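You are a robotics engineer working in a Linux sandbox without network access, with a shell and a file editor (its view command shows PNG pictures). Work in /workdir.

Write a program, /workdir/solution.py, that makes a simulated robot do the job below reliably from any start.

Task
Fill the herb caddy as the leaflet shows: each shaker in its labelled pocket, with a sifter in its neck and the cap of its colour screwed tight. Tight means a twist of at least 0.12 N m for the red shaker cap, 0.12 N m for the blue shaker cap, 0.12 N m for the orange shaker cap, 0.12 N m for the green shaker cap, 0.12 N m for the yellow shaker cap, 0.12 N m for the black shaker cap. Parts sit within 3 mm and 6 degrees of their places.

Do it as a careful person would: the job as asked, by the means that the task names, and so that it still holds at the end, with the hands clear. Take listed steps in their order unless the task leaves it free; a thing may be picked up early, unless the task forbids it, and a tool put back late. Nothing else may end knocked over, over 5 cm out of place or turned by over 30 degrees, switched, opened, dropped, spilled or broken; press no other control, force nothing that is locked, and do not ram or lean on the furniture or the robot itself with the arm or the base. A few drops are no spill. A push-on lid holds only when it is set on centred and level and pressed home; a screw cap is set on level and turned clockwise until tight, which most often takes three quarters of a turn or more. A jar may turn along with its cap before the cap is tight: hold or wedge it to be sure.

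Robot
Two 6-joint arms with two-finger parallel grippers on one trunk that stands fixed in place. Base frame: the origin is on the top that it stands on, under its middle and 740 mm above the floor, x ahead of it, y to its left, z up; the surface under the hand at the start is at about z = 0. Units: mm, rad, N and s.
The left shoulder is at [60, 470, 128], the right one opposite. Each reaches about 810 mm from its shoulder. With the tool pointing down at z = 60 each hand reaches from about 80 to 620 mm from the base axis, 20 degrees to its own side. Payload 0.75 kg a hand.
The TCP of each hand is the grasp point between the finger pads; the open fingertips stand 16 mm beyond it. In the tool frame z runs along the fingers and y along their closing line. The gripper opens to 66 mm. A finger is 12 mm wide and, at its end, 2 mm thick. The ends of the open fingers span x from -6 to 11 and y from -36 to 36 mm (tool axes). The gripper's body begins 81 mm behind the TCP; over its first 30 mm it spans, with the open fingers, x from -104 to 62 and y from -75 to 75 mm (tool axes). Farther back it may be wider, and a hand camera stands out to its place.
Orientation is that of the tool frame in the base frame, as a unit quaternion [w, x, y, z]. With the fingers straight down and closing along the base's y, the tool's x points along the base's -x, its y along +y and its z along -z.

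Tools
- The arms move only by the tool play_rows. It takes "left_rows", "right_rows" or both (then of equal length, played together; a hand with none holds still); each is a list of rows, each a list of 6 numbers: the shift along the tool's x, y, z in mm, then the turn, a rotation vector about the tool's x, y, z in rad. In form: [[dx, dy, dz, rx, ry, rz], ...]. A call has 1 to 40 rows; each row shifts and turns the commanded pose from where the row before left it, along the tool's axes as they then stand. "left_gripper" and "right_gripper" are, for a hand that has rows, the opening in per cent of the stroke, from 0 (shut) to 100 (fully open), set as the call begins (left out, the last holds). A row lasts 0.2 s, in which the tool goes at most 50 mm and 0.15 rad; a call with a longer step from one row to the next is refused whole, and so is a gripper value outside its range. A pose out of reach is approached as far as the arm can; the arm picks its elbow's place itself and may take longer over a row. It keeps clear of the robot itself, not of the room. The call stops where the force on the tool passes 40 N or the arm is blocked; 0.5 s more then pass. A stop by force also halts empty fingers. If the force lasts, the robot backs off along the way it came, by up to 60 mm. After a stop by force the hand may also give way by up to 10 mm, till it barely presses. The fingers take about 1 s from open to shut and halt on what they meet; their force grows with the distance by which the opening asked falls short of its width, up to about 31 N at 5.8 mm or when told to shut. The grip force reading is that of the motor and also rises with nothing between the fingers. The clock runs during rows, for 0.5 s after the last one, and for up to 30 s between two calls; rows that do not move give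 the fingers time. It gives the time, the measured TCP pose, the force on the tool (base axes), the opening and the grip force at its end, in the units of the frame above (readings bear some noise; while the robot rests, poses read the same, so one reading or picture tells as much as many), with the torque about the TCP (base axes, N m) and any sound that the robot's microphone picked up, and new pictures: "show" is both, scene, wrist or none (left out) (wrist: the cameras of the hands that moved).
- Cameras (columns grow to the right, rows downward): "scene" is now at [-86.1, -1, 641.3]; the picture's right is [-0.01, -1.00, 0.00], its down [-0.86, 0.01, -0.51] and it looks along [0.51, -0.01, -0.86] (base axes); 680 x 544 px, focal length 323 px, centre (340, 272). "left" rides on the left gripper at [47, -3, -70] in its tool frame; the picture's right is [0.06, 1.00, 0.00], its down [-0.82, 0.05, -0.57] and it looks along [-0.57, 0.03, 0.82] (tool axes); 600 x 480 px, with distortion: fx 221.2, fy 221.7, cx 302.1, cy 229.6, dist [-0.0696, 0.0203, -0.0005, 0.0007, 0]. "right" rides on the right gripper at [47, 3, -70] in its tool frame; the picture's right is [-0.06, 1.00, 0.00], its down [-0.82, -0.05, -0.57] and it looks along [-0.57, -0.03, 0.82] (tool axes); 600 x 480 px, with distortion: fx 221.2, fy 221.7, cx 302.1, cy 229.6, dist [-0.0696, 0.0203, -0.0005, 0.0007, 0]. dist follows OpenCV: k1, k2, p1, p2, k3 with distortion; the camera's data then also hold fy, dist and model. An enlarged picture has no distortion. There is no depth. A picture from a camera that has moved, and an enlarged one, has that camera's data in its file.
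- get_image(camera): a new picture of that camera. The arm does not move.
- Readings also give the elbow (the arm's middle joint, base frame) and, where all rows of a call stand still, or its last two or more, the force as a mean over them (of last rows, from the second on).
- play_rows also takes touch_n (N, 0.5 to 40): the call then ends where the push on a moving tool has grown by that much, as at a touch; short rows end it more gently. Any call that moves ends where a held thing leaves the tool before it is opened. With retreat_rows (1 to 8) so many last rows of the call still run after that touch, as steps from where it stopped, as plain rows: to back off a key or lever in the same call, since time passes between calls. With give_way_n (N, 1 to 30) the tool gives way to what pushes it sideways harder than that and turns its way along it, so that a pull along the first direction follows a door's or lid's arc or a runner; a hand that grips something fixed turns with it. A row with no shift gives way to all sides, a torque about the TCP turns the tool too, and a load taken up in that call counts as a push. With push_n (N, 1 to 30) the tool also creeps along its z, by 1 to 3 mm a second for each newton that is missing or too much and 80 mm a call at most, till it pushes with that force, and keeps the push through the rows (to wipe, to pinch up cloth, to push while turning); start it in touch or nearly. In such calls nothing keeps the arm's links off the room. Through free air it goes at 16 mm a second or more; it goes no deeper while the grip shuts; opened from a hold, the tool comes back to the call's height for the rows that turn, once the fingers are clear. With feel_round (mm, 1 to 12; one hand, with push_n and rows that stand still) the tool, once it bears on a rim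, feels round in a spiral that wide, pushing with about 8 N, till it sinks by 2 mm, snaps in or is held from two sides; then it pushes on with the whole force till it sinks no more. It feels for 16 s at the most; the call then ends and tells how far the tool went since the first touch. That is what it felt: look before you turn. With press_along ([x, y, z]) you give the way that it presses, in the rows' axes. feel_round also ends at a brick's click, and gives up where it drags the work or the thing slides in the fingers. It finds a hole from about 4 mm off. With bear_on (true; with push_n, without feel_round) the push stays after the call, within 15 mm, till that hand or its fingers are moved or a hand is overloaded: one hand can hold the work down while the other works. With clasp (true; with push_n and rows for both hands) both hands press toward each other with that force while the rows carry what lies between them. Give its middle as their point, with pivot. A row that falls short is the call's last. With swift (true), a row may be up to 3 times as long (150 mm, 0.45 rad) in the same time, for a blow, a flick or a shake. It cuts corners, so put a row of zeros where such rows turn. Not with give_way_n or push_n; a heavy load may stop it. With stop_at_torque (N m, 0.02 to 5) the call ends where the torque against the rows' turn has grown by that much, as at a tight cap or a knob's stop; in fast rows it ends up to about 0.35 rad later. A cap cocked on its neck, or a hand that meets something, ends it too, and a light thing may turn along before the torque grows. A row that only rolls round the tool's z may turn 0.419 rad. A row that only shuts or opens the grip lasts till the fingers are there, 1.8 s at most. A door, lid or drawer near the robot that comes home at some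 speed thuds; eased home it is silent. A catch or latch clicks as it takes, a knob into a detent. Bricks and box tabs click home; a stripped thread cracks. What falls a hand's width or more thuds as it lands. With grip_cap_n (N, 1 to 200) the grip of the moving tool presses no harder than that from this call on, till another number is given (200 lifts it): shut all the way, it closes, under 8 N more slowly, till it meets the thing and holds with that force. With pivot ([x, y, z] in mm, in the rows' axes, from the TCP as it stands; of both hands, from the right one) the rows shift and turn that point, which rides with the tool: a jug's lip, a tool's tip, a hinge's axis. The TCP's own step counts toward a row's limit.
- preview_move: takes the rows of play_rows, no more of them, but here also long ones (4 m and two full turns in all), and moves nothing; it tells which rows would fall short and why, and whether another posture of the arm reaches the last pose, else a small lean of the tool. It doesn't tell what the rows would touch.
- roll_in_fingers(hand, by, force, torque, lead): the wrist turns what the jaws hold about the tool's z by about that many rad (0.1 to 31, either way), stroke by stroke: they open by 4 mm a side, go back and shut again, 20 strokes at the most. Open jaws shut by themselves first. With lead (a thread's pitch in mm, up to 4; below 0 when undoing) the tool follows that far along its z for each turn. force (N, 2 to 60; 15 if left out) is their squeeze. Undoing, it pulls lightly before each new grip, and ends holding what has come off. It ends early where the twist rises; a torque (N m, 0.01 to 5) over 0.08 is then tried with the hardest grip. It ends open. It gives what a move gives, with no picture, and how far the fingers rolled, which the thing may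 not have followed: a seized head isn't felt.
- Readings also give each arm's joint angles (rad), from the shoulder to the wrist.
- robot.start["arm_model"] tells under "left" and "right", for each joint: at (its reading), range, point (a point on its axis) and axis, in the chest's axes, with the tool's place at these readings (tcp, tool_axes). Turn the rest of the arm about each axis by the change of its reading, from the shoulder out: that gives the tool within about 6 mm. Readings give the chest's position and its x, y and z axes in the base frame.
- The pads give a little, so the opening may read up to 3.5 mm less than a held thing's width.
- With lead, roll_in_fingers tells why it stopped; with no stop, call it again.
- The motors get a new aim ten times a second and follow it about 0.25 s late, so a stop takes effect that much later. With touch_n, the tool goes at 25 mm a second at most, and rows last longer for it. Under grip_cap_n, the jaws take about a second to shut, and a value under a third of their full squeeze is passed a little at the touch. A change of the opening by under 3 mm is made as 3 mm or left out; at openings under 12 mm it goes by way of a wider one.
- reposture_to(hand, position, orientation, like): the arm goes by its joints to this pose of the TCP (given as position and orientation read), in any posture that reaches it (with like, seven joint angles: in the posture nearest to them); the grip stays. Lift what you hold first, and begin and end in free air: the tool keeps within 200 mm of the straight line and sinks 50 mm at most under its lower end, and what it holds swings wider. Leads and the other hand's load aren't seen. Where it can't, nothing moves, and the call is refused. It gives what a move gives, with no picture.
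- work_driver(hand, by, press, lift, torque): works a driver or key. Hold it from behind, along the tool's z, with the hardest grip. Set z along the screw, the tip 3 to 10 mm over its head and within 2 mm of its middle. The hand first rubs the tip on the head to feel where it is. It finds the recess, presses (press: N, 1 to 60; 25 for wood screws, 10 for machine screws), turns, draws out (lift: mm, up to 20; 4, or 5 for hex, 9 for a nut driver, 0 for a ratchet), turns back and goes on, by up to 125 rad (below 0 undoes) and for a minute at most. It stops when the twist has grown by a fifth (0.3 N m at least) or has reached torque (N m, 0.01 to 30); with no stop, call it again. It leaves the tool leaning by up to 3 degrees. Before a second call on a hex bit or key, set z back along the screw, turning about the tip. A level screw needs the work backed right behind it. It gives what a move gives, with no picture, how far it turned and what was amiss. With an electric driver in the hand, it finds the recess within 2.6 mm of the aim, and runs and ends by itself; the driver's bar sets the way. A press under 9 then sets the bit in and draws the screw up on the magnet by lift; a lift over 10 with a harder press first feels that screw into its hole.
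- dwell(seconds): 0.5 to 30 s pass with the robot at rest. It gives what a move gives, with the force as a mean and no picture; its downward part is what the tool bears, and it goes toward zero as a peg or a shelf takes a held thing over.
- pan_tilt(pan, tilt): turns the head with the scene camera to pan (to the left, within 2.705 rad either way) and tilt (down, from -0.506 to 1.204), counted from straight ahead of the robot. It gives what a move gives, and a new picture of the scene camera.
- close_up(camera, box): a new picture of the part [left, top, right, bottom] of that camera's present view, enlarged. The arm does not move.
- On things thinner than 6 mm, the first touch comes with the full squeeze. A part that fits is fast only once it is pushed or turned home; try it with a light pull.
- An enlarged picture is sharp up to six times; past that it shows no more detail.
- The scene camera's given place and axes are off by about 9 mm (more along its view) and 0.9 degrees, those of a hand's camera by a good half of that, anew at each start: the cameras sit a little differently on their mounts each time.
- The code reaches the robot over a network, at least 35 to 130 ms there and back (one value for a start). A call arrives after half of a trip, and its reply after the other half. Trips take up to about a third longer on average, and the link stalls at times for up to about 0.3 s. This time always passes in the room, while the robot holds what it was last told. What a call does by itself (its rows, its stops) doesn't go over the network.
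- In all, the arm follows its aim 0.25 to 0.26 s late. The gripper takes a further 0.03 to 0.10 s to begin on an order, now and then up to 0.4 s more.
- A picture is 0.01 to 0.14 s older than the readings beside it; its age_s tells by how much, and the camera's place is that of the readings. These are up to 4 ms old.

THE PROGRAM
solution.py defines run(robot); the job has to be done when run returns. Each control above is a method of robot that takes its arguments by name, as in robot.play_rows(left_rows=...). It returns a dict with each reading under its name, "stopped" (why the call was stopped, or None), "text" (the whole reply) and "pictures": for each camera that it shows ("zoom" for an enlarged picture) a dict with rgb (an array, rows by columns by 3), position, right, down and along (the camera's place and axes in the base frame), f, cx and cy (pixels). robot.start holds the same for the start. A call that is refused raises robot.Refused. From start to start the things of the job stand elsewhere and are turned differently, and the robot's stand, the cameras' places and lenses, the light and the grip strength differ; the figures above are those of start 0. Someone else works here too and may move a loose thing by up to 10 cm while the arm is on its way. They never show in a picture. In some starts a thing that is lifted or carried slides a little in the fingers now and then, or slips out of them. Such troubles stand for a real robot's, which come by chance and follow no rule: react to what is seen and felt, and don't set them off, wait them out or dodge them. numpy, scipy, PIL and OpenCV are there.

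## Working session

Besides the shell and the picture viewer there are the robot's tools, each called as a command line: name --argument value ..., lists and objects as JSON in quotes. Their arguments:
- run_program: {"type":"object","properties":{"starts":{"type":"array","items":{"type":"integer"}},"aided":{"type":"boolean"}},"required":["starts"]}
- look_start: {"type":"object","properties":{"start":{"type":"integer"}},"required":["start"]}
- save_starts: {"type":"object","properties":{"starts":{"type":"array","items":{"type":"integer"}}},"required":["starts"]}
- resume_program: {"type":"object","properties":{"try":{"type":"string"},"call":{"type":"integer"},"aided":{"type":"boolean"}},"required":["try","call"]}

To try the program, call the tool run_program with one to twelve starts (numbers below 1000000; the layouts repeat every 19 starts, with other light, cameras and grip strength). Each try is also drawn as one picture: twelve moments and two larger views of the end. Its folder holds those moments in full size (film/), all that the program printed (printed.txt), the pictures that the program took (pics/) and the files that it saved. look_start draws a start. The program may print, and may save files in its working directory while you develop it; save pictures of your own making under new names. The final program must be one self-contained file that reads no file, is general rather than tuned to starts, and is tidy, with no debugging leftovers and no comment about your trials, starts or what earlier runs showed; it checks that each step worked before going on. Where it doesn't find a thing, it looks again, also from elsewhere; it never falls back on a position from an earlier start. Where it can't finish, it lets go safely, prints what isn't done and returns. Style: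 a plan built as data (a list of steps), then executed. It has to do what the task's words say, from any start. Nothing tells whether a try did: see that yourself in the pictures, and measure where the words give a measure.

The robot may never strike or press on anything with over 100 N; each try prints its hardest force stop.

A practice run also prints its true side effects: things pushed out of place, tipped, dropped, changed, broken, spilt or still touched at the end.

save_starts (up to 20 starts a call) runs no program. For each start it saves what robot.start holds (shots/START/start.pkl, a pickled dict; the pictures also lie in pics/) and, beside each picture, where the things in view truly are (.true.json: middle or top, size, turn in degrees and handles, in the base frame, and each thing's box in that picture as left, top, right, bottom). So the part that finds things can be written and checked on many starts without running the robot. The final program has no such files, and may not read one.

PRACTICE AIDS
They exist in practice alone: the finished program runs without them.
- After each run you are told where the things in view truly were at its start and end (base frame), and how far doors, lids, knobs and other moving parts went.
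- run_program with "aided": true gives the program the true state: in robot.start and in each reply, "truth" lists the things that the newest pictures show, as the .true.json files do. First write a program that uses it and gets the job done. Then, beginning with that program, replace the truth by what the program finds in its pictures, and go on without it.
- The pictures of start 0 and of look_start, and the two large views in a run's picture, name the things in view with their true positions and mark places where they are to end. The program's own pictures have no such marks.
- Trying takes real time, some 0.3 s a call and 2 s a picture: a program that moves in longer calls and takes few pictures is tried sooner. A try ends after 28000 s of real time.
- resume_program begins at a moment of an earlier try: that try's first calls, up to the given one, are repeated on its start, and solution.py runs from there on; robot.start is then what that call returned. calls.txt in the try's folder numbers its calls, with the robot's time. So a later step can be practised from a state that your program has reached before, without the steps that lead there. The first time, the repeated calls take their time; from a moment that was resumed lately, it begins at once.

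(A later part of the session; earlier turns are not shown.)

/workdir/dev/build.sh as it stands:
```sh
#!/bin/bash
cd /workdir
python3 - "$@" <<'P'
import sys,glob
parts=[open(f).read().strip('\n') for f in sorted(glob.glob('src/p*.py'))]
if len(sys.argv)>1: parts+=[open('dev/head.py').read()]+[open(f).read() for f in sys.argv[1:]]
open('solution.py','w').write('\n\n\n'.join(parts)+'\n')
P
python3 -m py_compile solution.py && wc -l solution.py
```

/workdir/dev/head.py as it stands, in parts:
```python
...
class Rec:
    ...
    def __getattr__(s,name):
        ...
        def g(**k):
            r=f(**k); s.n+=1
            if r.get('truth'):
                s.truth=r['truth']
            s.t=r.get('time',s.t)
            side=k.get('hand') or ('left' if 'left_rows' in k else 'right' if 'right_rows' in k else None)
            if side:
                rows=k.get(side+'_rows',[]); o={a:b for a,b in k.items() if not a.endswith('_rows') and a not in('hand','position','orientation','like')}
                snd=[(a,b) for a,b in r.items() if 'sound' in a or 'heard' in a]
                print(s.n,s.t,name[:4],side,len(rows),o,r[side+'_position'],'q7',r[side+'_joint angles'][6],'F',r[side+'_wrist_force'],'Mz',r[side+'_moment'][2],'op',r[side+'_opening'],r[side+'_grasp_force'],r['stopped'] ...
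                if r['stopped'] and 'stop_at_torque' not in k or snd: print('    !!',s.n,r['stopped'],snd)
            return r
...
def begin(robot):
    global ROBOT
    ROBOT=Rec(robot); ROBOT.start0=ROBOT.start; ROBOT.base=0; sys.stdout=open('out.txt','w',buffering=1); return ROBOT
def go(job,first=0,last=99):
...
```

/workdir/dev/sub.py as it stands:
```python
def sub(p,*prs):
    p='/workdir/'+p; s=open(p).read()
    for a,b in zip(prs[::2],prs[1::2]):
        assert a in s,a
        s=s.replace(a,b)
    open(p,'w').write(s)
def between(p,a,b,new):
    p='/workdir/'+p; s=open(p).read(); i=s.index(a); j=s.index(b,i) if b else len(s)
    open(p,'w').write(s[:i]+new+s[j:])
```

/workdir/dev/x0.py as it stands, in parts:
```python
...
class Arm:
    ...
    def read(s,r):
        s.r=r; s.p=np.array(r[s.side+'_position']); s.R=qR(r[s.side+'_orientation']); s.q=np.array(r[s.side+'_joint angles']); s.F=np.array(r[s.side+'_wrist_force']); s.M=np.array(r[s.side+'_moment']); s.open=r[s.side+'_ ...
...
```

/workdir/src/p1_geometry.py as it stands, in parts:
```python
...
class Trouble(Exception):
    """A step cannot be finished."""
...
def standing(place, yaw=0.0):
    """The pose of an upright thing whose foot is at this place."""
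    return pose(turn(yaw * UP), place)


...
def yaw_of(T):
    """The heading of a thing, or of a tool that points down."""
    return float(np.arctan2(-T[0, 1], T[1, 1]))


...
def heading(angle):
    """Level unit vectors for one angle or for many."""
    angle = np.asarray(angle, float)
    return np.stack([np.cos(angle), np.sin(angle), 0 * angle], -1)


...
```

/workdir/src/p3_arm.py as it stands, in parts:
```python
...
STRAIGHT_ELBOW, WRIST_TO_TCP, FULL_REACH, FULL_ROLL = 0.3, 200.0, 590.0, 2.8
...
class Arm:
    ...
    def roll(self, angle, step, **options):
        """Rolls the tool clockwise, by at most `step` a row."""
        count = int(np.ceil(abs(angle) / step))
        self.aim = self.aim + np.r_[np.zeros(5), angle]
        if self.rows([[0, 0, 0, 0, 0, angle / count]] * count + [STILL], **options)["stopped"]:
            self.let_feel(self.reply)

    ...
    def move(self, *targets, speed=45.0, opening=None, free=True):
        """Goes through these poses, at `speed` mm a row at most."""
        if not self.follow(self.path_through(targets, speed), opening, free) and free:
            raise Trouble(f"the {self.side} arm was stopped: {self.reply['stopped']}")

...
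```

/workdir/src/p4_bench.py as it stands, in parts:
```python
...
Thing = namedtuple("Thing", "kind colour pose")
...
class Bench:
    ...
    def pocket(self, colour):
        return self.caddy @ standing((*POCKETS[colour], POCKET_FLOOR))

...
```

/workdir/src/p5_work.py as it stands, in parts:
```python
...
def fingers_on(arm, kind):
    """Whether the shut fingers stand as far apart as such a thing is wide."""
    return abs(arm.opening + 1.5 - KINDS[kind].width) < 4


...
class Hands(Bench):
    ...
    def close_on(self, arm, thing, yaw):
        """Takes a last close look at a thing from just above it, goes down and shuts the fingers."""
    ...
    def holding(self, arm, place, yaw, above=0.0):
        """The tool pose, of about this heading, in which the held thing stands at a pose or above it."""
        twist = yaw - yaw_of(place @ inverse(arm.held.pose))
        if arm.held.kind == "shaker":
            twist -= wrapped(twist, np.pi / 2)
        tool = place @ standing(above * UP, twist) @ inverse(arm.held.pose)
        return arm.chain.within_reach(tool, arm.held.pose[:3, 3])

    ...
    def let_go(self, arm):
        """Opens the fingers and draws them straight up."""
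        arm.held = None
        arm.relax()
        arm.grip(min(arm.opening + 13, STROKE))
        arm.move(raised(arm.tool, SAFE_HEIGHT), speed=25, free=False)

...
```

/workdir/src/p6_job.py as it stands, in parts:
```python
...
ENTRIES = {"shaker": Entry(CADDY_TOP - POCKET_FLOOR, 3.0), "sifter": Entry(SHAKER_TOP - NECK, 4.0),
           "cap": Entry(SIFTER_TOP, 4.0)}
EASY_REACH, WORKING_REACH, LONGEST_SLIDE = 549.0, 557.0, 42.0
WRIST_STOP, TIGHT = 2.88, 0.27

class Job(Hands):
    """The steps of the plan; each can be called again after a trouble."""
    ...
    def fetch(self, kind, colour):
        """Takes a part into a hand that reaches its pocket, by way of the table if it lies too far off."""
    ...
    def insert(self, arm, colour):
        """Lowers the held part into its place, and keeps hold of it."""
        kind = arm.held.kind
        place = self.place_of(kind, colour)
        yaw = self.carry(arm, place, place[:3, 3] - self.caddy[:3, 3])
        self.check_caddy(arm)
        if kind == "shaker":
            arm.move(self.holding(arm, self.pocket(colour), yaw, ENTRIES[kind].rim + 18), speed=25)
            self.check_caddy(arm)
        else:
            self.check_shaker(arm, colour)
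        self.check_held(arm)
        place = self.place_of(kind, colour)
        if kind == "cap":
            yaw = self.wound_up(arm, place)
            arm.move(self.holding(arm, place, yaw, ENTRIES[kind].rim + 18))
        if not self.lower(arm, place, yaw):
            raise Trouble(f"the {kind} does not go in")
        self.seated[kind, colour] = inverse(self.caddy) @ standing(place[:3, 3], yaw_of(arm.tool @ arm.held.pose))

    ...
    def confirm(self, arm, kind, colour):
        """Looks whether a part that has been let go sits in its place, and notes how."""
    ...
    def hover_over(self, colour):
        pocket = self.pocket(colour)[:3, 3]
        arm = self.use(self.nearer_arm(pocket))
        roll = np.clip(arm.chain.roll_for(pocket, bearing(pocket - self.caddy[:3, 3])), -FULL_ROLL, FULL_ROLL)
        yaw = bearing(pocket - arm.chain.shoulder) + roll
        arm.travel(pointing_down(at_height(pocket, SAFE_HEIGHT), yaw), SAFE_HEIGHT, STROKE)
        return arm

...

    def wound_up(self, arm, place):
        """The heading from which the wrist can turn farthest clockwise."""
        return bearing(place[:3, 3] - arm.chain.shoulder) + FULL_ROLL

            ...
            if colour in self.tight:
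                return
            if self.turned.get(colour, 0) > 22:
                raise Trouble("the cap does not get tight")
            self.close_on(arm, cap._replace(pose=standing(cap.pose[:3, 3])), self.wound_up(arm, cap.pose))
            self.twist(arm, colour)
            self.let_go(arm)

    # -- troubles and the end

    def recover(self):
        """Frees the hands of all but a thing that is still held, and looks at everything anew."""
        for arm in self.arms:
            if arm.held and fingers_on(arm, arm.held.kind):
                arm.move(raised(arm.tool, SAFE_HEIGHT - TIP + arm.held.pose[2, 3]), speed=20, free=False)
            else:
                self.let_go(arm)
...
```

resume_program --try "014_start3" --call 235 --aided true

```text
start 3: the program crashed; ended at 4019 s after 3679 calls; force stops 0; side effects: none; picture: runs/019_start3/film.png
truly, at the start (base frame, mm): bamboo herb caddy middle [358.0, -83.0, 17.0], turned 158.0 degrees; garlic shaker middle [456.0, 301.0, 41.0], turned -95.0 degrees; white sifter middle [310.0, 302.0, 11.0], turned -90.0 degrees; oregano shaker middle [456.0, 229.0, 41.0], turned -86.0 degrees; white sifter middle [310.0, 230.0, 11.0], turned -90.0 degrees; salt shaker middle [455.0, 157.0, 41.0], turned -82.0 degrees; white sifter middle [309.0, 158.0, 11.0], turned -90.0 degrees; chilli shaker middle [456.0, -284.0, 41.0], turned -97.0 degrees; white sifter middle [310.0, -280.0, 11.0], turned -92.0 degrees; pepper shaker middle [454.0, -356.0, 41.0], turned -88.0 degrees; white sifter middle [308.0, -352.0, 11.0], turned -92.0 degrees; seasoning shaker middle [452.0, -428.0, 41.0], turned -84.0 degrees; white sifter middle [210.0, -376.0, 7.0], turned -145.0 degrees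; red shaker cap middle [383.0, 302.0, 15.0], turned -90.0 degrees; blue shaker cap middle [383.0, 230.0, 15.0], turned -90.0 degrees; orange shaker cap middle [382.0, 158.0, 15.0], turned -90.0 degrees
truly, at the end (base frame, mm): bamboo herb caddy middle [312.0, -58.0, 17.0], turned 85.0 degrees; garlic shaker middle [456.0, 301.0, 41.0], turned -95.0 degrees; white sifter middle [310.0, 302.0, 11.0], turned -90.0 degrees; oregano shaker middle [456.0, 229.0, 41.0], turned -86.0 degrees; white sifter middle [310.0, 230.0, 11.0], turned -90.0 degrees; salt shaker middle [455.0, 157.0, 41.0], turned -82.0 degrees; white sifter middle [309.0, 158.0, 11.0], turned -90.0 degrees; chilli shaker middle [262.0, -54.0, 49.0], turned 85.0 degrees; white sifter middle [269.0, 21.0, 87.0], turned -10.0 degrees; pepper shaker middle [346.0, -50.0, 51.0], turned 174.0 degrees; seasoning shaker middle [268.0, 22.0, 49.0], turned -94.0 degrees; white sifter middle [261.0, -55.0, 90.0], turned 46.0 degrees; red shaker cap middle [383.0, 302.0, 15.0], turned -90.0 degrees; blue shaker cap middle [383.0, 230.0, 15.0], turned -90.0 degrees; orange shaker cap middle [382.0, 158.0, 15.0], turned -90.0 degrees; green shaker cap middle [383.0, -282.0, 15.0], turned -92.0 degrees
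Traceback (most recent call last):
  File "solution.py", line 1615, in run
    b.screw_on('black')
    ~~~~~~~~~~^^^^^^^^^
  File "solution.py", line 1469, in screw_on
    cap = Thing("cap", colour, self.confirm(arm, "cap", colour))
                               ~~~~~~~~~~~~^^^^^^^^^^^^^^^^^^^^
  File "solution.py", line 1583, in w
    n=ROBOT.n; old=copy.copy(self.__dict__); r=fn(self,*a,**k)
                                               ~~^^^^^^^^^^^^^
  File "solution.py", line 1412, in confirm
    self.check_caddy(arm)
    ~~~~~~~~~~~~~~~~^^^^^
  File "solution.py", line 1583, in w
    n=ROBOT.n; old=copy.copy(self.__dict__); r=fn(self,*a,**k)
                                               ~~^^^^^^^^^^^^^
  File "solution.py", line 1055, in check_caddy
    raise Trouble("the caddy was not where it had been")
<run_path>.Trouble: the caddy was not where it had been
```

```bash
cd /workdir; R=$(ls -d runs/*|tail -1); cat $R/out.txt; tail -n +12 $R/moves.txt | cut -c1-210 | sed 's/play right//' | head -70
```

```text
      see cap black w20 [-4.2 -0.3  0.2  0.1 -0.1 -5.3] s0.98 n87 #9
      see cap black w8 [ 0.1  0.4 -0.2  0.  -0.2 -2.4] s0.71 n72 #11
    pick ('right', 'cap', 'black', '[ 375.8 -436.2    3. ] y4.8 t0.2', 42.8) #7-14
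    check_caddy [ 0.7 -0.6  0.1 -0. ] #15-16
      see shaker black w2 [-0.3 -0.7 -0.1 -0.   0.1  0.1] s0.79 n64 #17
      see cap black w8 [ 1.2 -0.4  0.1  1.2 -0.7 -6.1] s0.74 n58 #18
    check_held [-0.7 -1.3 21. ] y38.8 t1.6 #17-18
      see cap black w8 [ 0.1  0.1  0.4 -0.7  1.1  0.2] s0.73 n57 #26
    check_held [-0.5 -1.3 20.5] y38.6 t2.9 #25-26
    lower (np.True_, '', '[ 0.5 -0.8  1.1  1.5  0.7]', 'r515') #19-26
    twist ('loose', '5.67') #26-29
    check_caddy [ 0.   0.4  0.  -0. ] #32-33
      see cap black w3 [ 0.9 -1.2 -2.  -3.4  2.  12.2] s0.80 n71 #34
    confirm [-0.3 -0.2 66. ] y29.1 t4.0 #32-34
      see cap black w8 [  1.    0.5   0.1  -0.1   0.1 -14.9] s0.73 n73 #37
    twist ('loose', '11.32') #40-3671
    seek_caddy [307.  -66.8   0. ] y84.7 t0.0 #3675-3679
21 335.5  2 {} [365.9, -49.6, 120.7] q7 -2.784 F [-1.4, -0.8, -1.5] Mz 0.01 op 42.8 32.9  
22 336.5  2 {} [365.9, -49.6, 120.8] q7 -2.784 F [0.1, -0.1, -0.1] Mz -0.03 op 42.8 33.0  
23 337.4  2 {} [365.9, -49.7, 120.9] q7 -2.784 F [0.7, 0.8, -0.7] Mz -0.05 op 42.8 33.0  
24 339.0  5 {} [366.3, -48.8, 109.0] q7 -2.784 F [0.5, 1.3, 2.8] Mz 0.0 op 42.8 33.4  
25 340.4  4 {} [367.2, -48.2, 103.7] q7 -2.786 F [3.2, 4.8, 13.1] Mz 0.01 op 42.8 32.7  
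27 344.3  16 {'stop_at_torque': 0.1} [366.6, -49.9, 101.5] q7 0.208 F [-0.1, 0.9, 5.8] Mz 0.04 op 42.8 33.3  
28 352.8  40 {'stop_at_torque': 0.1} [365.2, -49.4, 100.3] q7 2.512 F [0.6, 2.0, 7.1] Mz 0.05 op 42.8 33.1  
29 355.0  8 {'stop_at_torque': 0.1} [365.3, -49.2, 100.2] q7 2.88 F [0.2, 1.4, 6.1] Mz 0.07 op 42.8 33.6  
30 355.9  2 {} [365.4, -48.7, 100.3] q7 2.882 F [0.7, 1.4, -0.2] Mz -0.07 op 42.4 32.3  
31 356.9  1 {'right_gripper': 83.93939393939394} [365.6, -48.9, 100.3] q7 2.882 F [2.1, 1.6, -0.4] Mz -0.02 op 55.6 0.0  
32 358.1  3 {} [365.4, -49.4, 133.2] q7 2.882 F [2.3, 1.6, -3.4] Mz -0.02 op 55.6 0.1  
35 366.9  40 {'right_gripper': 84.84848484848484} [367.2, -50.3, 133.7] q7 -1.649 F [0.4, 1.5, 1.6] Mz -0.01 op 55.6 0.0  
36 370.4  15 {'right_gripper': 84.84848484848484} [366.3, -50.4, 123.7] q7 -2.789 F [-1.2, -1.6, 1.1] Mz -0.02 op 55.6 0.0  
38 371.9  4 {} [368.0, -48.7, 103.1] q7 -2.789 F [0.8, 0.8, 1.7] Mz 0.02 op 55.6 0.1  
39 372.9  2 {} [368.0, -48.8, 101.7] q7 -2.789 F [-4.0, -6.0, -1.2] Mz -0.03 op 55.6 0.0  
40 374.4  1 {'right_gripper': 0.0} [368.0, -48.7, 101.5] q7 -2.789 F [-6.1, -7.1, -0.1] Mz -0.01 op 42.8 32.6  
41 384.1  40 {'stop_at_torque': 0.1} [366.5, -47.6, 100.1] q7 -0.492 F [-5.0, -7.7, -0.5] Mz 0.02 op 42.8 32.9  
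42 389.6  40 {'stop_at_torque': 0.1} [366.5, -47.2, 99.4] q7 0.819 F [1.0, 1.7, 1.7] Mz -0.08 op 42.8 33.2 stopped in row 23 (right hand): the torque grew by the amount asked; the commanded pose is no
43 390.6  36 {'stop_at_torque': 0.1} [366.6, -47.3, 99.4] q7 0.838 F [2.0, 0.7, 0.4] Mz -0.04 op 42.8 33.0 stopped in row 3 (right hand): the torque grew by the amount asked; the commanded pose is now
44 391.8  36 {'stop_at_torque': 0.1} [366.5, -47.3, 99.5] q7 0.887 F [1.3, 1.3, -0.5] Mz -0.02 op 42.8 32.6 stopped in row 3 (right hand): the torque grew by the amount asked; the commanded pose is no
45 392.9  35 {'stop_at_torque': 0.1} [366.2, -47.2, 99.5] q7 0.929 F [0.4, 2.0, 0.4] Mz 0.0 op 42.8 33.0 stopped in row 3 (right hand): the torque grew by the amount asked; the commanded pose is now t
46 393.9  34 {'stop_at_torque': 0.1} [366.2, -47.2, 99.5] q7 0.96 F [1.3, 1.3, -0.2] Mz -0.03 op 42.8 32.3 stopped in row 3 (right hand): the torque grew by the amount asked; the commanded pose is now
47 395.0  33 {'stop_at_torque': 0.1} [366.0, -47.2, 99.5] q7 1.0 F [1.6, 1.6, -0.4] Mz -0.03 op 42.8 33.0 stopped in row 3 (right hand): the torque grew by the amount asked; the commanded pose is now 
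48 396.1  33 {'stop_at_torque': 0.1} [366.0, -47.0, 99.7] q7 1.044 F [1.3, 2.1, -0.2] Mz -0.07 op 42.8 32.9 stopped in row 3 (right hand): the torque grew by the amount asked; the commanded pose is no
49 397.1  32 {'stop_at_torque': 0.1} [366.1, -47.0, 99.7] q7 1.052 F [2.1, 1.6, 0.5] Mz -0.06 op 42.8 32.9 stopped in row 3 (right hand): the torque grew by the amount asked; the commanded pose is now
50 398.1  32 {'stop_at_torque': 0.1} [366.1, -47.1, 99.7] q7 1.061 F [1.7, 2.3, 0.9] Mz -0.06 op 42.8 32.3 stopped in row 3 (right hand): the torque grew by the amount asked; the commanded pose is now
51 399.1  32 {'stop_at_torque': 0.1} [366.0, -47.2, 99.8] q7 1.07 F [1.7, 2.7, 0.2] Mz -0.05 op 42.8 32.5 stopped in row 3 (right hand): the torque grew by the amount asked; the commanded pose is now 
52 400.1  32 {'stop_at_torque': 0.1} [366.0, -47.3, 99.7] q7 1.079 F [1.6, 2.3, 0.9] Mz -0.04 op 42.8 32.3 stopped in row 3 (right hand): the torque grew by the amount asked; the commanded pose is now
53 401.1  32 {'stop_at_torque': 0.1} [366.0, -47.3, 99.8] q7 1.087 F [2.3, 2.5, -0.4] Mz -0.06 op 42.8 32.6 stopped in row 3 (right hand): the torque grew by the amount asked; the commanded pose is no
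54 402.1  31 {'stop_at_torque': 0.1} [365.9, -47.3, 99.8] q7 1.098 F [1.8, 1.8, 0.2] Mz -0.09 op 42.4 31.6 stopped in row 3 (right hand): the torque grew by the amount asked; the commanded pose is now
55 403.1  31 {'stop_at_torque': 0.1} [365.4, -47.3, 99.5] q7 1.103 F [1.0, 2.1, 0.0] Mz -0.05 op 42.4 31.5 stopped in row 3 (right hand): the torque grew by the amount asked; the commanded pose is now
56 404.1  31 {'stop_at_torque': 0.1} [364.6, -47.2, 99.9] q7 1.133 F [0.3, -0.3, -0.2] Mz -0.03 op 42.0 29.9 stopped in row 3 (right hand): the torque grew by the amount asked; the commanded pose is n
57 405.3  31 {'stop_at_torque': 0.1} [363.9, -46.9, 100.1] q7 1.178 F [2.0, 1.7, 0.1] Mz -0.05 op 41.6 30.0 stopped in row 3 (right hand): the torque grew by the amount asked; the commanded pose is no
58 406.3  30 {'stop_at_torque': 0.1} [364.1, -47.0, 100.2] q7 1.21 F [1.5, 1.7, -0.1] Mz -0.09 op 41.6 29.7 stopped in row 3 (right hand): the torque grew by the amount asked; the commanded pose is no
59 407.3  29 {'stop_at_torque': 0.1} [364.3, -47.2, 100.1] q7 1.223 F [1.6, 1.3, -0.1] Mz -0.11 op 41.6 28.3 stopped in row 3 (right hand): the torque grew by the amount asked; the commanded pose is n
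60 408.4  29 {'stop_at_torque': 0.1} [364.4, -47.3, 100.1] q7 1.237 F [2.0, 1.6, 0.1] Mz -0.08 op 41.6 29.3 stopped in row 3 (right hand): the torque grew by the amount asked; the commanded pose is no
61 409.4  29 {'stop_at_torque': 0.1} [364.6, -47.3, 99.9] q7 1.246 F [1.4, 1.0, 0.3] Mz -0.01 op 41.6 29.4 stopped in row 3 (right hand): the torque grew by the amount asked; the commanded pose is now
62 410.4  29 {'stop_at_torque': 0.1} [364.7, -47.4, 99.9] q7 1.253 F [2.1, 1.9, 0.6] Mz 0.0 op 41.6 29.1 stopped in row 3 (right hand): the torque grew by the amount asked; the commanded pose is now t
63 411.4  29 {'stop_at_torque': 0.1} [364.8, -47.6, 99.8] q7 1.264 F [1.2, 1.7, 0.5] Mz -0.03 op 41.6 28.2 stopped in row 3 (right hand): the torque grew by the amount asked; the commanded pose is now
64 412.4  28 {'stop_at_torque': 0.1} [364.9, -47.7, 99.8] q7 1.271 F [2.3, 1.9, 0.3] Mz -0.04 op 41.6 29.0 stopped in row 3 (right hand): the torque grew by the amount asked; the commanded pose is now
65 413.4  28 {'stop_at_torque': 0.1} [365.0, -47.8, 99.8] q7 1.278 F [2.2, 1.8, 1.2] Mz 0.0 op 41.6 28.7 stopped in row 3 (right hand): the torque grew by the amount asked; the commanded pose is now t
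66 414.3  28 {'stop_at_torque': 0.1} [365.0, -47.8, 99.8] q7 1.283 F [1.6, 2.0, 0.5] Mz -0.01 op 41.6 28.9 stopped in row 3 (right hand): the torque grew by the amount asked; the commanded pose is now
67 415.3  28 {'stop_at_torque': 0.1} [365.0, -48.0, 99.8] q7 1.288 F [1.2, 1.7, 0.4] Mz 0.01 op 41.6 29.3 stopped in row 3 (right hand): the torque grew by the amount asked; the commanded pose is now 
68 416.3  28 {'stop_at_torque': 0.1} [365.1, -48.1, 99.8] q7 1.297 F [1.7, 2.4, 0.2] Mz -0.05 op 41.6 29.1 stopped in row 3 (right hand): the torque grew by the amount asked; the commanded pose is now
69 417.3  28 {'stop_at_torque': 0.1} [365.2, -48.3, 99.8] q7 1.306 F [2.4, 2.8, 0.2] Mz -0.03 op 41.6 28.6 stopped in row 3 (right hand): the torque grew by the amount asked; the commanded pose is now
70 418.3  28 {'stop_at_torque': 0.1} [365.2, -48.4, 99.8] q7 1.312 F [1.2, 2.4, 0.1] Mz -0.03 op 41.6 28.7 stopped in row 3 (right hand): the torque grew by the amount asked; the commanded pose is now
71 419.3  28 {'stop_at_torque': 0.1} [365.2, -48.5, 99.7] q7 1.318 F [1.7, 1.9, 0.7] Mz -0.05 op 41.6 29.4 stopped in row 3 (right hand): the torque grew by the amount asked; the commanded pose is now
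72 420.3  28 {'stop_at_torque': 0.1} [365.4, -48.8, 99.7] q7 1.325 F [2.0, 2.1, 1.0] Mz -0.03 op 41.6 28.7 stopped in row 3 (right hand): the torque grew by the amount asked; the commanded pose is now
73 421.3  27 {'stop_at_torque': 0.1} [365.4, -49.0, 99.7] q7 1.33 F [2.8, 1.7, -0.6] Mz -0.02 op 41.6 28.9 stopped in row 3 (right hand): the torque grew by the amount asked; the commanded pose is now
74 422.3  27 {'stop_at_torque': 0.1} [365.4, -49.1, 99.7] q7 1.337 F [2.4, 1.9, 0.7] Mz 0.0 op 41.6 29.3 stopped in row 3 (right hand): the torque grew by the amount asked; the commanded pose is now t
75 423.3  27 {'stop_at_torque': 0.1} [365.4, -49.1, 99.7] q7 1.335 F [1.7, 1.1, 0.3] Mz 0.02 op 41.6 29.0 stopped in row 3 (right hand): the torque grew by the amount asked; the commanded pose is now 
76 424.3  27 {'stop_at_torque': 0.1} [365.4, -49.1, 99.7] q7 1.337 F [1.9, 1.8, 0.3] Mz 0.02 op 41.6 28.5 stopped in row 3 (right hand): the torque grew by the amount asked; the commanded pose is now 
77 425.2  27 {'stop_at_torque': 0.1} [365.4, -49.2, 99.7] q7 1.342 F [1.9, 1.4, 0.5] Mz -0.04 op 41.6 29.3 stopped in row 3 (right hand): the torque grew by the amount asked; the commanded pose is now
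78 426.2  27 {'stop_at_torque': 0.1} [365.3, -49.3, 99.7] q7 1.347 F [1.7, 1.5, 0.6] Mz -0.03 op 41.6 28.6 stopped in row 3 (right hand): the torque grew by the amount asked; the commanded pose is now
79 427.2  27 {'stop_at_torque': 0.1} [365.0, -49.3, 99.6] q7 1.356 F [2.7, 1.4, 0.8] Mz -0.06 op 41.6 28.8 stopped in row 3 (right hand): the torque grew by the amount asked; the commanded pose is now
80 428.2  27 {'stop_at_torque': 0.1} [364.9, -49.6, 99.6] q7 1.365 F [3.2, 1.9, 0.6] Mz -0.06 op 41.6 28.7 stopped in row 3 (right hand): the torque grew by the amount asked; the commanded pose is now
81 429.2  27 {'stop_at_torque': 0.1} [364.6, -49.8, 99.6] q7 1.374 F [2.1, 2.2, 1.3] Mz -0.07 op 41.6 28.9 stopped in row 3 (right hand): the torque grew by the amount asked; the commanded pose is now
82 430.2  27 {'stop_at_torque': 0.1} [364.6, -49.8, 99.6] q7 1.374 F [3.0, 1.6, 1.4] Mz -0.02 op 41.6 28.8 stopped in row 3 (right hand): the torque grew by the amount asked; the commanded pose is now
83 431.2  27 {'stop_at_torque': 0.1} [364.6, -49.8, 99.6] q7 1.372 F [2.0, 2.3, 0.7] Mz 0.04 op 41.6 28.8 stopped in row 3 (right hand): the torque grew by the amount asked; the commanded pose is now 
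84 432.2  27 {'stop_at_torque': 0.1} [364.6, -49.8, 99.6] q7 1.374 F [2.4, 2.5, 0.1] Mz 0.0 op 41.6 29.2 stopped in row 3 (right hand): the torque grew by the amount asked; the commanded pose is now t
85 433.1  27 {'stop_at_torque': 0.1} [364.6, -49.8, 99.6] q7 1.375 F [2.8, 1.3, 0.0] Mz 0.02 op 41.6 28.9 stopped in row 3 (right hand): the torque grew by the amount asked; the commanded pose is now 
86 434.1  27 {'stop_at_torque': 0.1} [364.7, -49.9, 99.7] q7 1.382 F [1.3, 2.3, 0.8] Mz -0.04 op 41.6 29.4 stopped in row 3 (right hand): the torque grew by the amount asked; the commanded pose is now
87 435.1  26 {'stop_at_torque': 0.1} [364.7, -50.0, 99.7] q7 1.381 F [2.0, 2.6, 1.1] Mz 0.03 op 41.6 29.0 stopped in row 3 (right hand): the torque grew by the amount asked; the commanded pose is now 
88 436.1  27 {'stop_at_torque': 0.1} [364.7, -49.9, 99.6] q7 1.381 F [0.7, 1.9, -0.2] Mz 0.0 op 41.6 29.1 stopped in row 3 (right hand): the torque grew by the amount asked; the commanded pose is now 
89 437.0  26 {'stop_at_torque': 0.1} [364.7, -49.9, 99.6] q7 1.382 F [1.1, 3.3, 0.4] Mz 0.06 op 41.6 29.1 stopped in row 3 (right hand): the torque grew by the amount asked; the commanded pose is now 
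90 438.0  26 {'stop_at_torque': 0.1} [364.7, -50.0, 99.6] q7 1.386 F [1.5, 1.4, -0.5] Mz -0.01 op 41.6 29.1 stopped in row 3 (right hand): the torque grew by the amount asked; the commanded pose is no
91 439.0  26 {'stop_at_torque': 0.1} [364.6, -50.1, 99.6] q7 1.386 F [1.6, 3.2, 1.3] Mz 0.03 op 41.6 29.6 stopped in row 3 (right hand): the torque grew by the amount asked; the commanded pose is now 
92 439.9  26 {'stop_at_torque': 0.1} [364.4, -50.3, 99.6] q7 1.393 F [1.7, 1.5, 0.2] Mz -0.03 op 41.6 29.5 stopped in row 3 (right hand): the torque grew by the amount asked; the commanded pose is now
93 440.9  26 {'stop_at_torque': 0.1} [364.2, -50.4, 99.6] q7 1.395 F [-3.1, -4.8, -2.9] Mz 0.03 op 41.6 29.0 stopped in row 3 (right hand): the torque grew by the amount asked; the commanded pose is n
94 441.9  26 {'stop_at_torque': 0.1} [363.9, -50.6, 99.5] q7 1.405 F [-3.3, -4.3, -3.0] Mz -0.06 op 41.6 29.3 stopped in row 3 (right hand): the torque grew by the amount asked; the commanded pose is 
```

```bash
cd /workdir; cat > dev/e7.py <<'E'
def run(robot):
    robot=begin(robot); r=robot.start
    def show(tag,r): print(tag,'q7 %.3f'%r['right_joint angles'][6],'pos',r['right_position'],'M',r['right_moment'][2],r['right_opening'],r['stopped'] or '',[ (k,r[k]) for k in r if 'sound' in k or 'hear' in k] or '',[(t['centre'],t['yaw']) for t in robot.truth if 'pepper' in t['name'] or 'caddy' in t['name']] if r.get('pictures') else '')
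    show('start',r); total=0; S=[0.]*6
    for k in range(18):
        r=robot.play_rows(right_rows=[[0,0,0,0,0,0.02],S],**({'show':'scene'} if k%3==2 else {})); total+=.02
        show('%.2f'%total,r)
        if abs(r['right_moment'][2])>0.6: break
    for k in range(9):
        r=robot.play_rows(right_rows=[[0,0,0,0,0,-0.025]]+[S],show='scene'); show('undo',r)
        if r['right_moment'][2]<-.12: break
    r=robot.play_rows(right_rows=[S],right_gripper=82,show='wrist'); show('open',r)
E
dev/build.sh dev/e7.py
```

```text
1624 solution.py
```

resume_program --try "019_start3" --call 277 --aided true

```text
start 3: the program ran to its end; ended at 421 s after 28 calls; force stops 0; side effects: none; picture: runs/020_start3/film.png
truly, at the start (base frame, mm): bamboo herb caddy middle [358.0, -83.0, 17.0], turned 158.0 degrees; garlic shaker middle [456.0, 301.0, 41.0], turned -95.0 degrees; white sifter middle [310.0, 302.0, 11.0], turned -90.0 degrees; oregano shaker middle [456.0, 229.0, 41.0], turned -86.0 degrees; white sifter middle [310.0, 230.0, 11.0], turned -90.0 degrees; salt shaker middle [455.0, 157.0, 41.0], turned -82.0 degrees; white sifter middle [309.0, 158.0, 11.0], turned -90.0 degrees; chilli shaker middle [456.0, -284.0, 41.0], turned -97.0 degrees; white sifter middle [310.0, -280.0, 11.0], turned -92.0 degrees; pepper shaker middle [454.0, -356.0, 41.0], turned -88.0 degrees; white sifter middle [308.0, -352.0, 11.0], turned -92.0 degrees; seasoning shaker middle [452.0, -428.0, 41.0], turned -84.0 degrees; white sifter middle [210.0, -376.0, 7.0], turned -145.0 degrees; red shaker cap middle [383.0, 302.0, 15.0], turned -90.0 degrees; blue shaker cap middle [383.0, 230.0, 15.0], turned -90.0 degrees; orange shaker cap middle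 [382.0, 158.0, 15.0], turned -90.0 degrees
truly, at the end (base frame, mm): bamboo herb caddy middle [359.0, -83.0, 17.0], turned 158.0 degrees; garlic shaker middle [456.0, 301.0, 41.0], turned -95.0 degrees; white sifter middle [310.0, 302.0, 11.0], turned -90.0 degrees; oregano shaker middle [456.0, 229.0, 41.0], turned -86.0 degrees; white sifter middle [310.0, 230.0, 11.0], turned -90.0 degrees; salt shaker middle [455.0, 157.0, 41.0], turned -82.0 degrees; white sifter middle [309.0, 158.0, 11.0], turned -90.0 degrees; chilli shaker middle [340.0, -129.0, 49.0], turned 159.0 degrees; white sifter middle [269.0, -101.0, 87.0], turned 51.0 degrees; pepper shaker middle [371.0, -53.0, 49.0], turned -109.0 degrees; seasoning shaker middle [269.0, -100.0, 49.0], turned -21.0 degrees; white sifter middle [341.0, -131.0, 90.0], turned 116.0 degrees; red shaker cap middle [383.0, 302.0, 15.0], turned -90.0 degrees; blue shaker cap middle [383.0, 230.0, 15.0], turned -90.0 degrees; orange shaker cap middle [382.0, 158.0, 15.0], turned -90.0 degrees; green shaker cap middle [383.0, -282.0, 15.0], turned -92.0 degrees
```

```bash
cd /workdir; R=$(ls -d runs/*|tail -1); cat $R/out.txt
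```

```text
start q7 0.902 pos [366.9, -47.2, 98.8] M -0.03 42.8 stopped in row 25 (right hand): the torque grew by the amount asked; the commanded pose is now the measured one  
0.02 q7 0.901 pos [366.9, -47.2, 98.8] M 0.07 42.8   
0.04 q7 0.904 pos [366.9, -47.2, 98.8] M 0.19 42.8   
0.06 q7 0.923 pos [366.9, -47.2, 98.8] M 0.19 42.8   [([359.0, -83.0, 17.0], 158.0), ([370.0, -53.0, 50.0], -117.0)]
0.08 q7 0.944 pos [366.9, -47.2, 98.9] M 0.27 42.8   
0.10 q7 0.960 pos [367.0, -47.2, 98.9] M 0.26 42.8   
0.12 q7 0.986 pos [367.0, -47.1, 98.9] M 0.24 42.8   [([359.0, -83.0, 17.0], 158.0), ([370.0, -53.0, 50.0], -118.0)]
0.14 q7 1.000 pos [367.0, -47.1, 98.9] M 0.25 42.8   
0.16 q7 1.026 pos [367.1, -47.1, 98.9] M 0.25 42.8   
0.18 q7 1.042 pos [367.1, -47.1, 98.9] M 0.24 42.8   [([359.0, -83.0, 17.0], 158.0), ([370.0, -53.0, 50.0], -118.0)]
0.20 q7 1.065 pos [367.1, -47.1, 98.9] M 0.28 42.8   
0.22 q7 1.080 pos [367.2, -47.1, 98.9] M 0.26 42.8   
0.24 q7 1.089 pos [367.2, -47.2, 99.0] M 0.39 42.8   [([359.0, -83.0, 17.0], 158.0), ([370.0, -53.0, 50.0], -118.0)]
0.26 q7 1.105 pos [367.2, -47.4, 99.0] M 0.44 42.4   
0.28 q7 1.119 pos [367.1, -47.5, 99.1] M 0.44 42.4   
0.30 q7 1.159 pos [366.9, -47.4, 98.9] M 0.36 42.4   [([359.0, -83.0, 17.0], 158.0), ([370.0, -53.0, 50.0], -119.0)]
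0.32 q7 1.175 pos [366.7, -47.3, 98.8] M 0.37 42.0   
0.34 q7 1.199 pos [367.2, -47.6, 98.7] M 0.31 42.0   
0.36 q7 1.213 pos [366.9, -47.6, 98.7] M 0.33 41.6   [([359.0, -83.0, 17.0], 158.0), ([370.0, -53.0, 50.0], -119.0)]
undo q7 1.211 pos [366.9, -47.6, 98.7] M 0.23 41.6   [([359.0, -83.0, 17.0], 158.0), ([370.0, -53.0, 50.0], -119.0)]
undo q7 1.204 pos [366.8, -47.9, 98.8] M -0.04 41.6   [([359.0, -83.0, 17.0], 158.0), ([370.0, -53.0, 49.0], -118.0)]
undo q7 1.189 pos [366.8, -47.8, 98.8] M -0.03 41.6   [([359.0, -83.0, 17.0], 158.0), ([370.0, -53.0, 50.0], -117.0)]
undo q7 1.159 pos [366.6, -47.9, 98.9] M -0.01 41.6   [([359.0, -83.0, 17.0], 158.0), ([370.0, -53.0, 50.0], -116.0)]
undo q7 1.133 pos [366.4, -47.7, 100.5] M 0.01 41.6   [([359.0, -83.0, 17.0], 158.0), ([370.0, -53.0, 51.0], -114.0)]
undo q7 1.105 pos [367.4, -47.3, 98.4] M -0.01 41.6   [([359.0, -83.0, 17.0], 158.0), ([371.0, -52.0, 49.0], -112.0)]
undo q7 1.079 pos [366.4, -47.9, 98.5] M 0.04 41.6   [([359.0, -83.0, 17.0], 158.0), ([370.0, -53.0, 49.0], -111.0)]
undo q7 1.058 pos [367.2, -47.5, 98.5] M -0.04 41.6   [([359.0, -83.0, 17.0], 158.0), ([371.0, -53.0, 49.0], -110.0)]
undo q7 1.037 pos [367.2, -47.6, 98.5] M -0.01 41.6   [([359.0, -83.0, 17.0], 158.0), ([371.0, -53.0, 49.0], -109.0)]
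open q7 1.030 pos [366.6, -48.5, 98.4] M -0.04 53.6   [([359.0, -83.0, 17.0], 158.0), ([371.0, -53.0, 49.0], -109.0)]
```

```bash
cd /workdir; grep -c -i crack runs/019_start3/moves.txt; python3 - <<'E'
import sys; sys.path.insert(0,'dev')
from sub import *
between('src/p6_job.py','    def wound_up(','    # -- troubles and the end','''    def wind_up(self, arm):
        """Rolls the free hand back as far as it goes; gives its heading."""
        arm.roll(-FULL_ROLL - arm.joints[5], 0.35)
        return yaw_of(arm.tool)

    def nip_up(self, arm):
        """Turns on in small steps, reading the twist at rest; True once it is well over what is asked."""
        firm = 0
        for step in range(16):
            if arm.joints[5] > WRIST_STOP + 0.06 or step > 5 and not firm:
                break
            arm.roll(0.025, 0.025)
            firm += arm.twist > FIRM
            if firm >= (2 if arm.twist > TIGHT else 8):
                return True
        return False

    def twist(self, arm, colour):
        """Turns a gripped cap until it is tight or the wrist can go no farther, and lets go of it."""
        start = arm.joints[5]
        for _ in range(5):
            if arm.joints[5] > WRIST_STOP - 0.05 or not fingers_on(arm, "cap"):
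                break
            arm.roll(min(3.8, WRIST_STOP - arm.joints[5]), 0.1, stop_at_torque=0.1)
            if (arm.reply["stopped"] or arm.twist > FIRM) and self.nip_up(arm):
                self.tight.add(colour)
                arm.roll(-POCKET_PLAY, 0.05)
                break
        self.turned[colour] = self.turned.get(colour, 0) + arm.joints[5] - start
        self.let_go(arm)

    def screw_on(self, colour):
        if ("cap", colour) not in self.seated:
            arm = self.fetch("cap", colour)
            self.insert(arm, colour)
            arm.held = None
            self.twist(arm, colour)
        else:
            arm = self.hover_over(colour)
        for _ in range(4):
            seen = self.confirm(arm, "cap", colour)
            if colour in self.tight:
                return
            self.close_on(arm, Thing("cap", colour, standing(seen[:3, 3])), self.wind_up(arm))
            self.twist(arm, colour)
        raise Trouble("the cap does not get tight")

''')
sub('src/p6_job.py','''            yaw = self.wound_up(arm, place)
            arm.move(self.holding(arm, place, yaw, ENTRIES[kind].rim + 18))
''','''            yaw = self.wind_up(arm)
''','WRIST_STOP, TIGHT = 2.88, 0.27','''# Twists as the wrist reads them, its own friction included; 0.12 N m is asked for.
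FIRM, TIGHT = 0.18, 0.3
# How far the wrist rolls, and how far a tight cap is turned back to square its shaker in the pocket.
WRIST_STOP, POCKET_PLAY = 2.85, 0.125''')
sub('src/p3_arm.py','count = int(np.ceil(abs(angle) / step))','count = max(int(np.ceil(abs(angle) / step)), 1)')
sub('dev/head.py','''            r=f(**k); s.n+=1
''','''            if s.n>1800: raise SystemExit('call cap')
            r=f(**k); s.n+=1
''')
E
cat > dev/full.py <<'E'
def run(robot):
    robot=begin(robot); go(Job(robot))
E
cat > dev/rep.py <<'E'
import sys,re,glob
for d in sys.argv[1:]:
    L=open(d+'/out.txt').read().split('\n'); print('==',d)
    for l in L:
        if 'see ' in l and 'NONE' not in l and 'not' not in l: continue
        if l.startswith(('    check_caddy','    check_held')): continue
        print(l.replace('np.True_','T').replace('np.False_','F').replace("'",'').replace('np.float64',''))
E
dev/build.sh dev/full.py
```

```text
0
1624 solution.py
```

run_program --starts '[3,6]' --aided true

```text
start 3: the program ran to its end; ended at 349 s after 259 calls; force stops 0; side effects: none; picture: runs/021_start3/film.png
truly, at the start (base frame, mm): bamboo herb caddy middle [358.0, -83.0, 17.0], turned 158.0 degrees; garlic shaker middle [456.0, 301.0, 41.0], turned -95.0 degrees; white sifter middle [310.0, 302.0, 11.0], turned -90.0 degrees; oregano shaker middle [456.0, 229.0, 41.0], turned -86.0 degrees; white sifter middle [310.0, 230.0, 11.0], turned -90.0 degrees; salt shaker middle [455.0, 157.0, 41.0], turned -82.0 degrees; white sifter middle [309.0, 158.0, 11.0], turned -90.0 degrees; chilli shaker middle [456.0, -284.0, 41.0], turned -97.0 degrees; white sifter middle [310.0, -280.0, 11.0], turned -92.0 degrees; pepper shaker middle [454.0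, -356.0, 41.0], turned -88.0 degrees; white sifter middle [308.0, -352.0, 11.0], turned -92.0 degrees; seasoning shaker middle [452.0, -428.0, 41.0], turned -84.0 degrees; white sifter middle [210.0, -376.0, 7.0], turned -145.0 degrees; red shaker cap middle [383.0, 302.0, 15.0], turned -90.0 degrees; blue shaker cap middle [383.0, 230.0, 15.0], turned -90.0 degrees; orange shaker cap middle [382.0, 158.0, 15.0], turned -90.0 degrees
truly, at the end (base frame, mm): bamboo herb caddy middle [358.0, -83.0, 17.0], turned 158.0 degrees; garlic shaker middle [456.0, 301.0, 41.0], turned -95.0 degrees; white sifter middle [310.0, 302.0, 11.0], turned -90.0 degrees; oregano shaker middle [174.0, -65.0, 21.0], turned 86.0 degrees; white sifter middle [310.0, 230.0, 11.0], turned -90.0 degrees; salt shaker middle [455.0, 157.0, 41.0], turned -82.0 degrees; white sifter middle [309.0, 158.0, 11.0], turned -90.0 degrees; chilli shaker middle [341.0, -129.0, 49.0], turned 158.0 degrees; white sifter middle [310.0, -280.0, 11.0], turned -92.0 degrees; pepper shaker middle [454.0, -356.0, 41.0], turned -88.0 degrees; white sifter middle [308.0, -352.0, 11.0], turned -92.0 degrees; seasoning shaker middle [268.0, -102.0, 49.0], turned -22.0 degrees; white sifter middle [210.0, -376.0, 7.0], turned -145.0 degrees; red shaker cap middle [383.0, 302.0, 15.0], turned -90.0 degrees; blue shaker cap middle [383.0, 230.0, 15.0], turned -90.0 degrees; orange shaker cap middle [382.0, 158.0, 15.0], turned -90.0 degrees

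start 6: the program ran to its end; ended at 727 s after 485 calls; force stops 0; side effects: none; picture: runs/021_start6/film.png
truly, at the start (base frame, mm): bamboo herb caddy middle [352.0, -29.0, 17.0], turned 178.0 degrees; garlic shaker middle [431.0, 326.0, 41.0], turned -92.0 degrees; white sifter middle [285.0, 317.0, 11.0], turned -87.0 degrees; oregano shaker middle [435.0, 254.0, 41.0], turned -83.0 degrees; white sifter middle [289.0, 245.0, 11.0], turned -87.0 degrees; salt shaker middle [439.0, 182.0, 41.0], turned -79.0 degrees; white sifter middle [294.0, 173.0, 11.0], turned -87.0 degrees; chilli shaker middle [449.0, -226.0, 41.0], turned -93.0 degrees; white sifter middle [303.0, -232.0, 11.0], turned -88.0 degrees; pepper shaker middle [452.0, -298.0, 41.0], turned -84.0 degrees; white sifter middle [306.0, -303.0, 11.0], turned -88.0 degrees; seasoning shaker middle [454.0, -370.0, 41.0], turned -80.0 degrees; white sifter middle [288.0, -362.0, 11.0], turned 40.0 degrees; red shaker cap middle [358.0, 321.0, 15.0], turned -87.0 degrees; blue shaker cap middle [362.0, 249.0, 15.0], turned -87.0 degrees; orange shaker cap middle [367.0, 178.0, 15.0], turned -87.0 degrees
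truly, at the end (base frame, mm): bamboo herb caddy middle [331.0, -64.0, 17.0], turned 178.0 degrees; garlic shaker middle [408.0, -35.0, 49.0], turned 178.0 degrees; white sifter middle [285.0, 317.0, 11.0], turned -87.0 degrees; oregano shaker middle [406.0, -117.0, 49.0], turned 176.0 degrees; white sifter middle [332.0, -32.0, 87.0], turned -147.0 degrees; salt shaker middle [257.0, -29.0, 49.0], turned 177.0 degrees; white sifter middle [257.0, -29.0, 87.0], turned 149.0 degrees; chilli shaker middle [330.0, -114.0, 49.0], turned 178.0 degrees; white sifter middle [255.0, -111.0, 87.0], turned 0.0 degrees; pepper shaker middle [332.0, -32.0, 49.0], turned 178.0 degrees; white sifter middle [331.0, -114.0, 87.0], turned 90.0 degrees; seasoning shaker middle [254.0, -111.0, 49.0], turned -2.0 degrees; white sifter middle [407.0, -117.0, 87.0], turned -1.0 degrees; red shaker cap middle [358.0, 321.0, 15.0], turned -87.0 degrees; blue shaker cap middle [362.0, 249.0, 15.0], turned -87.0 degrees; orange shaker cap middle [367.0, 178.0, 15.0], turned -87.0 degrees
```

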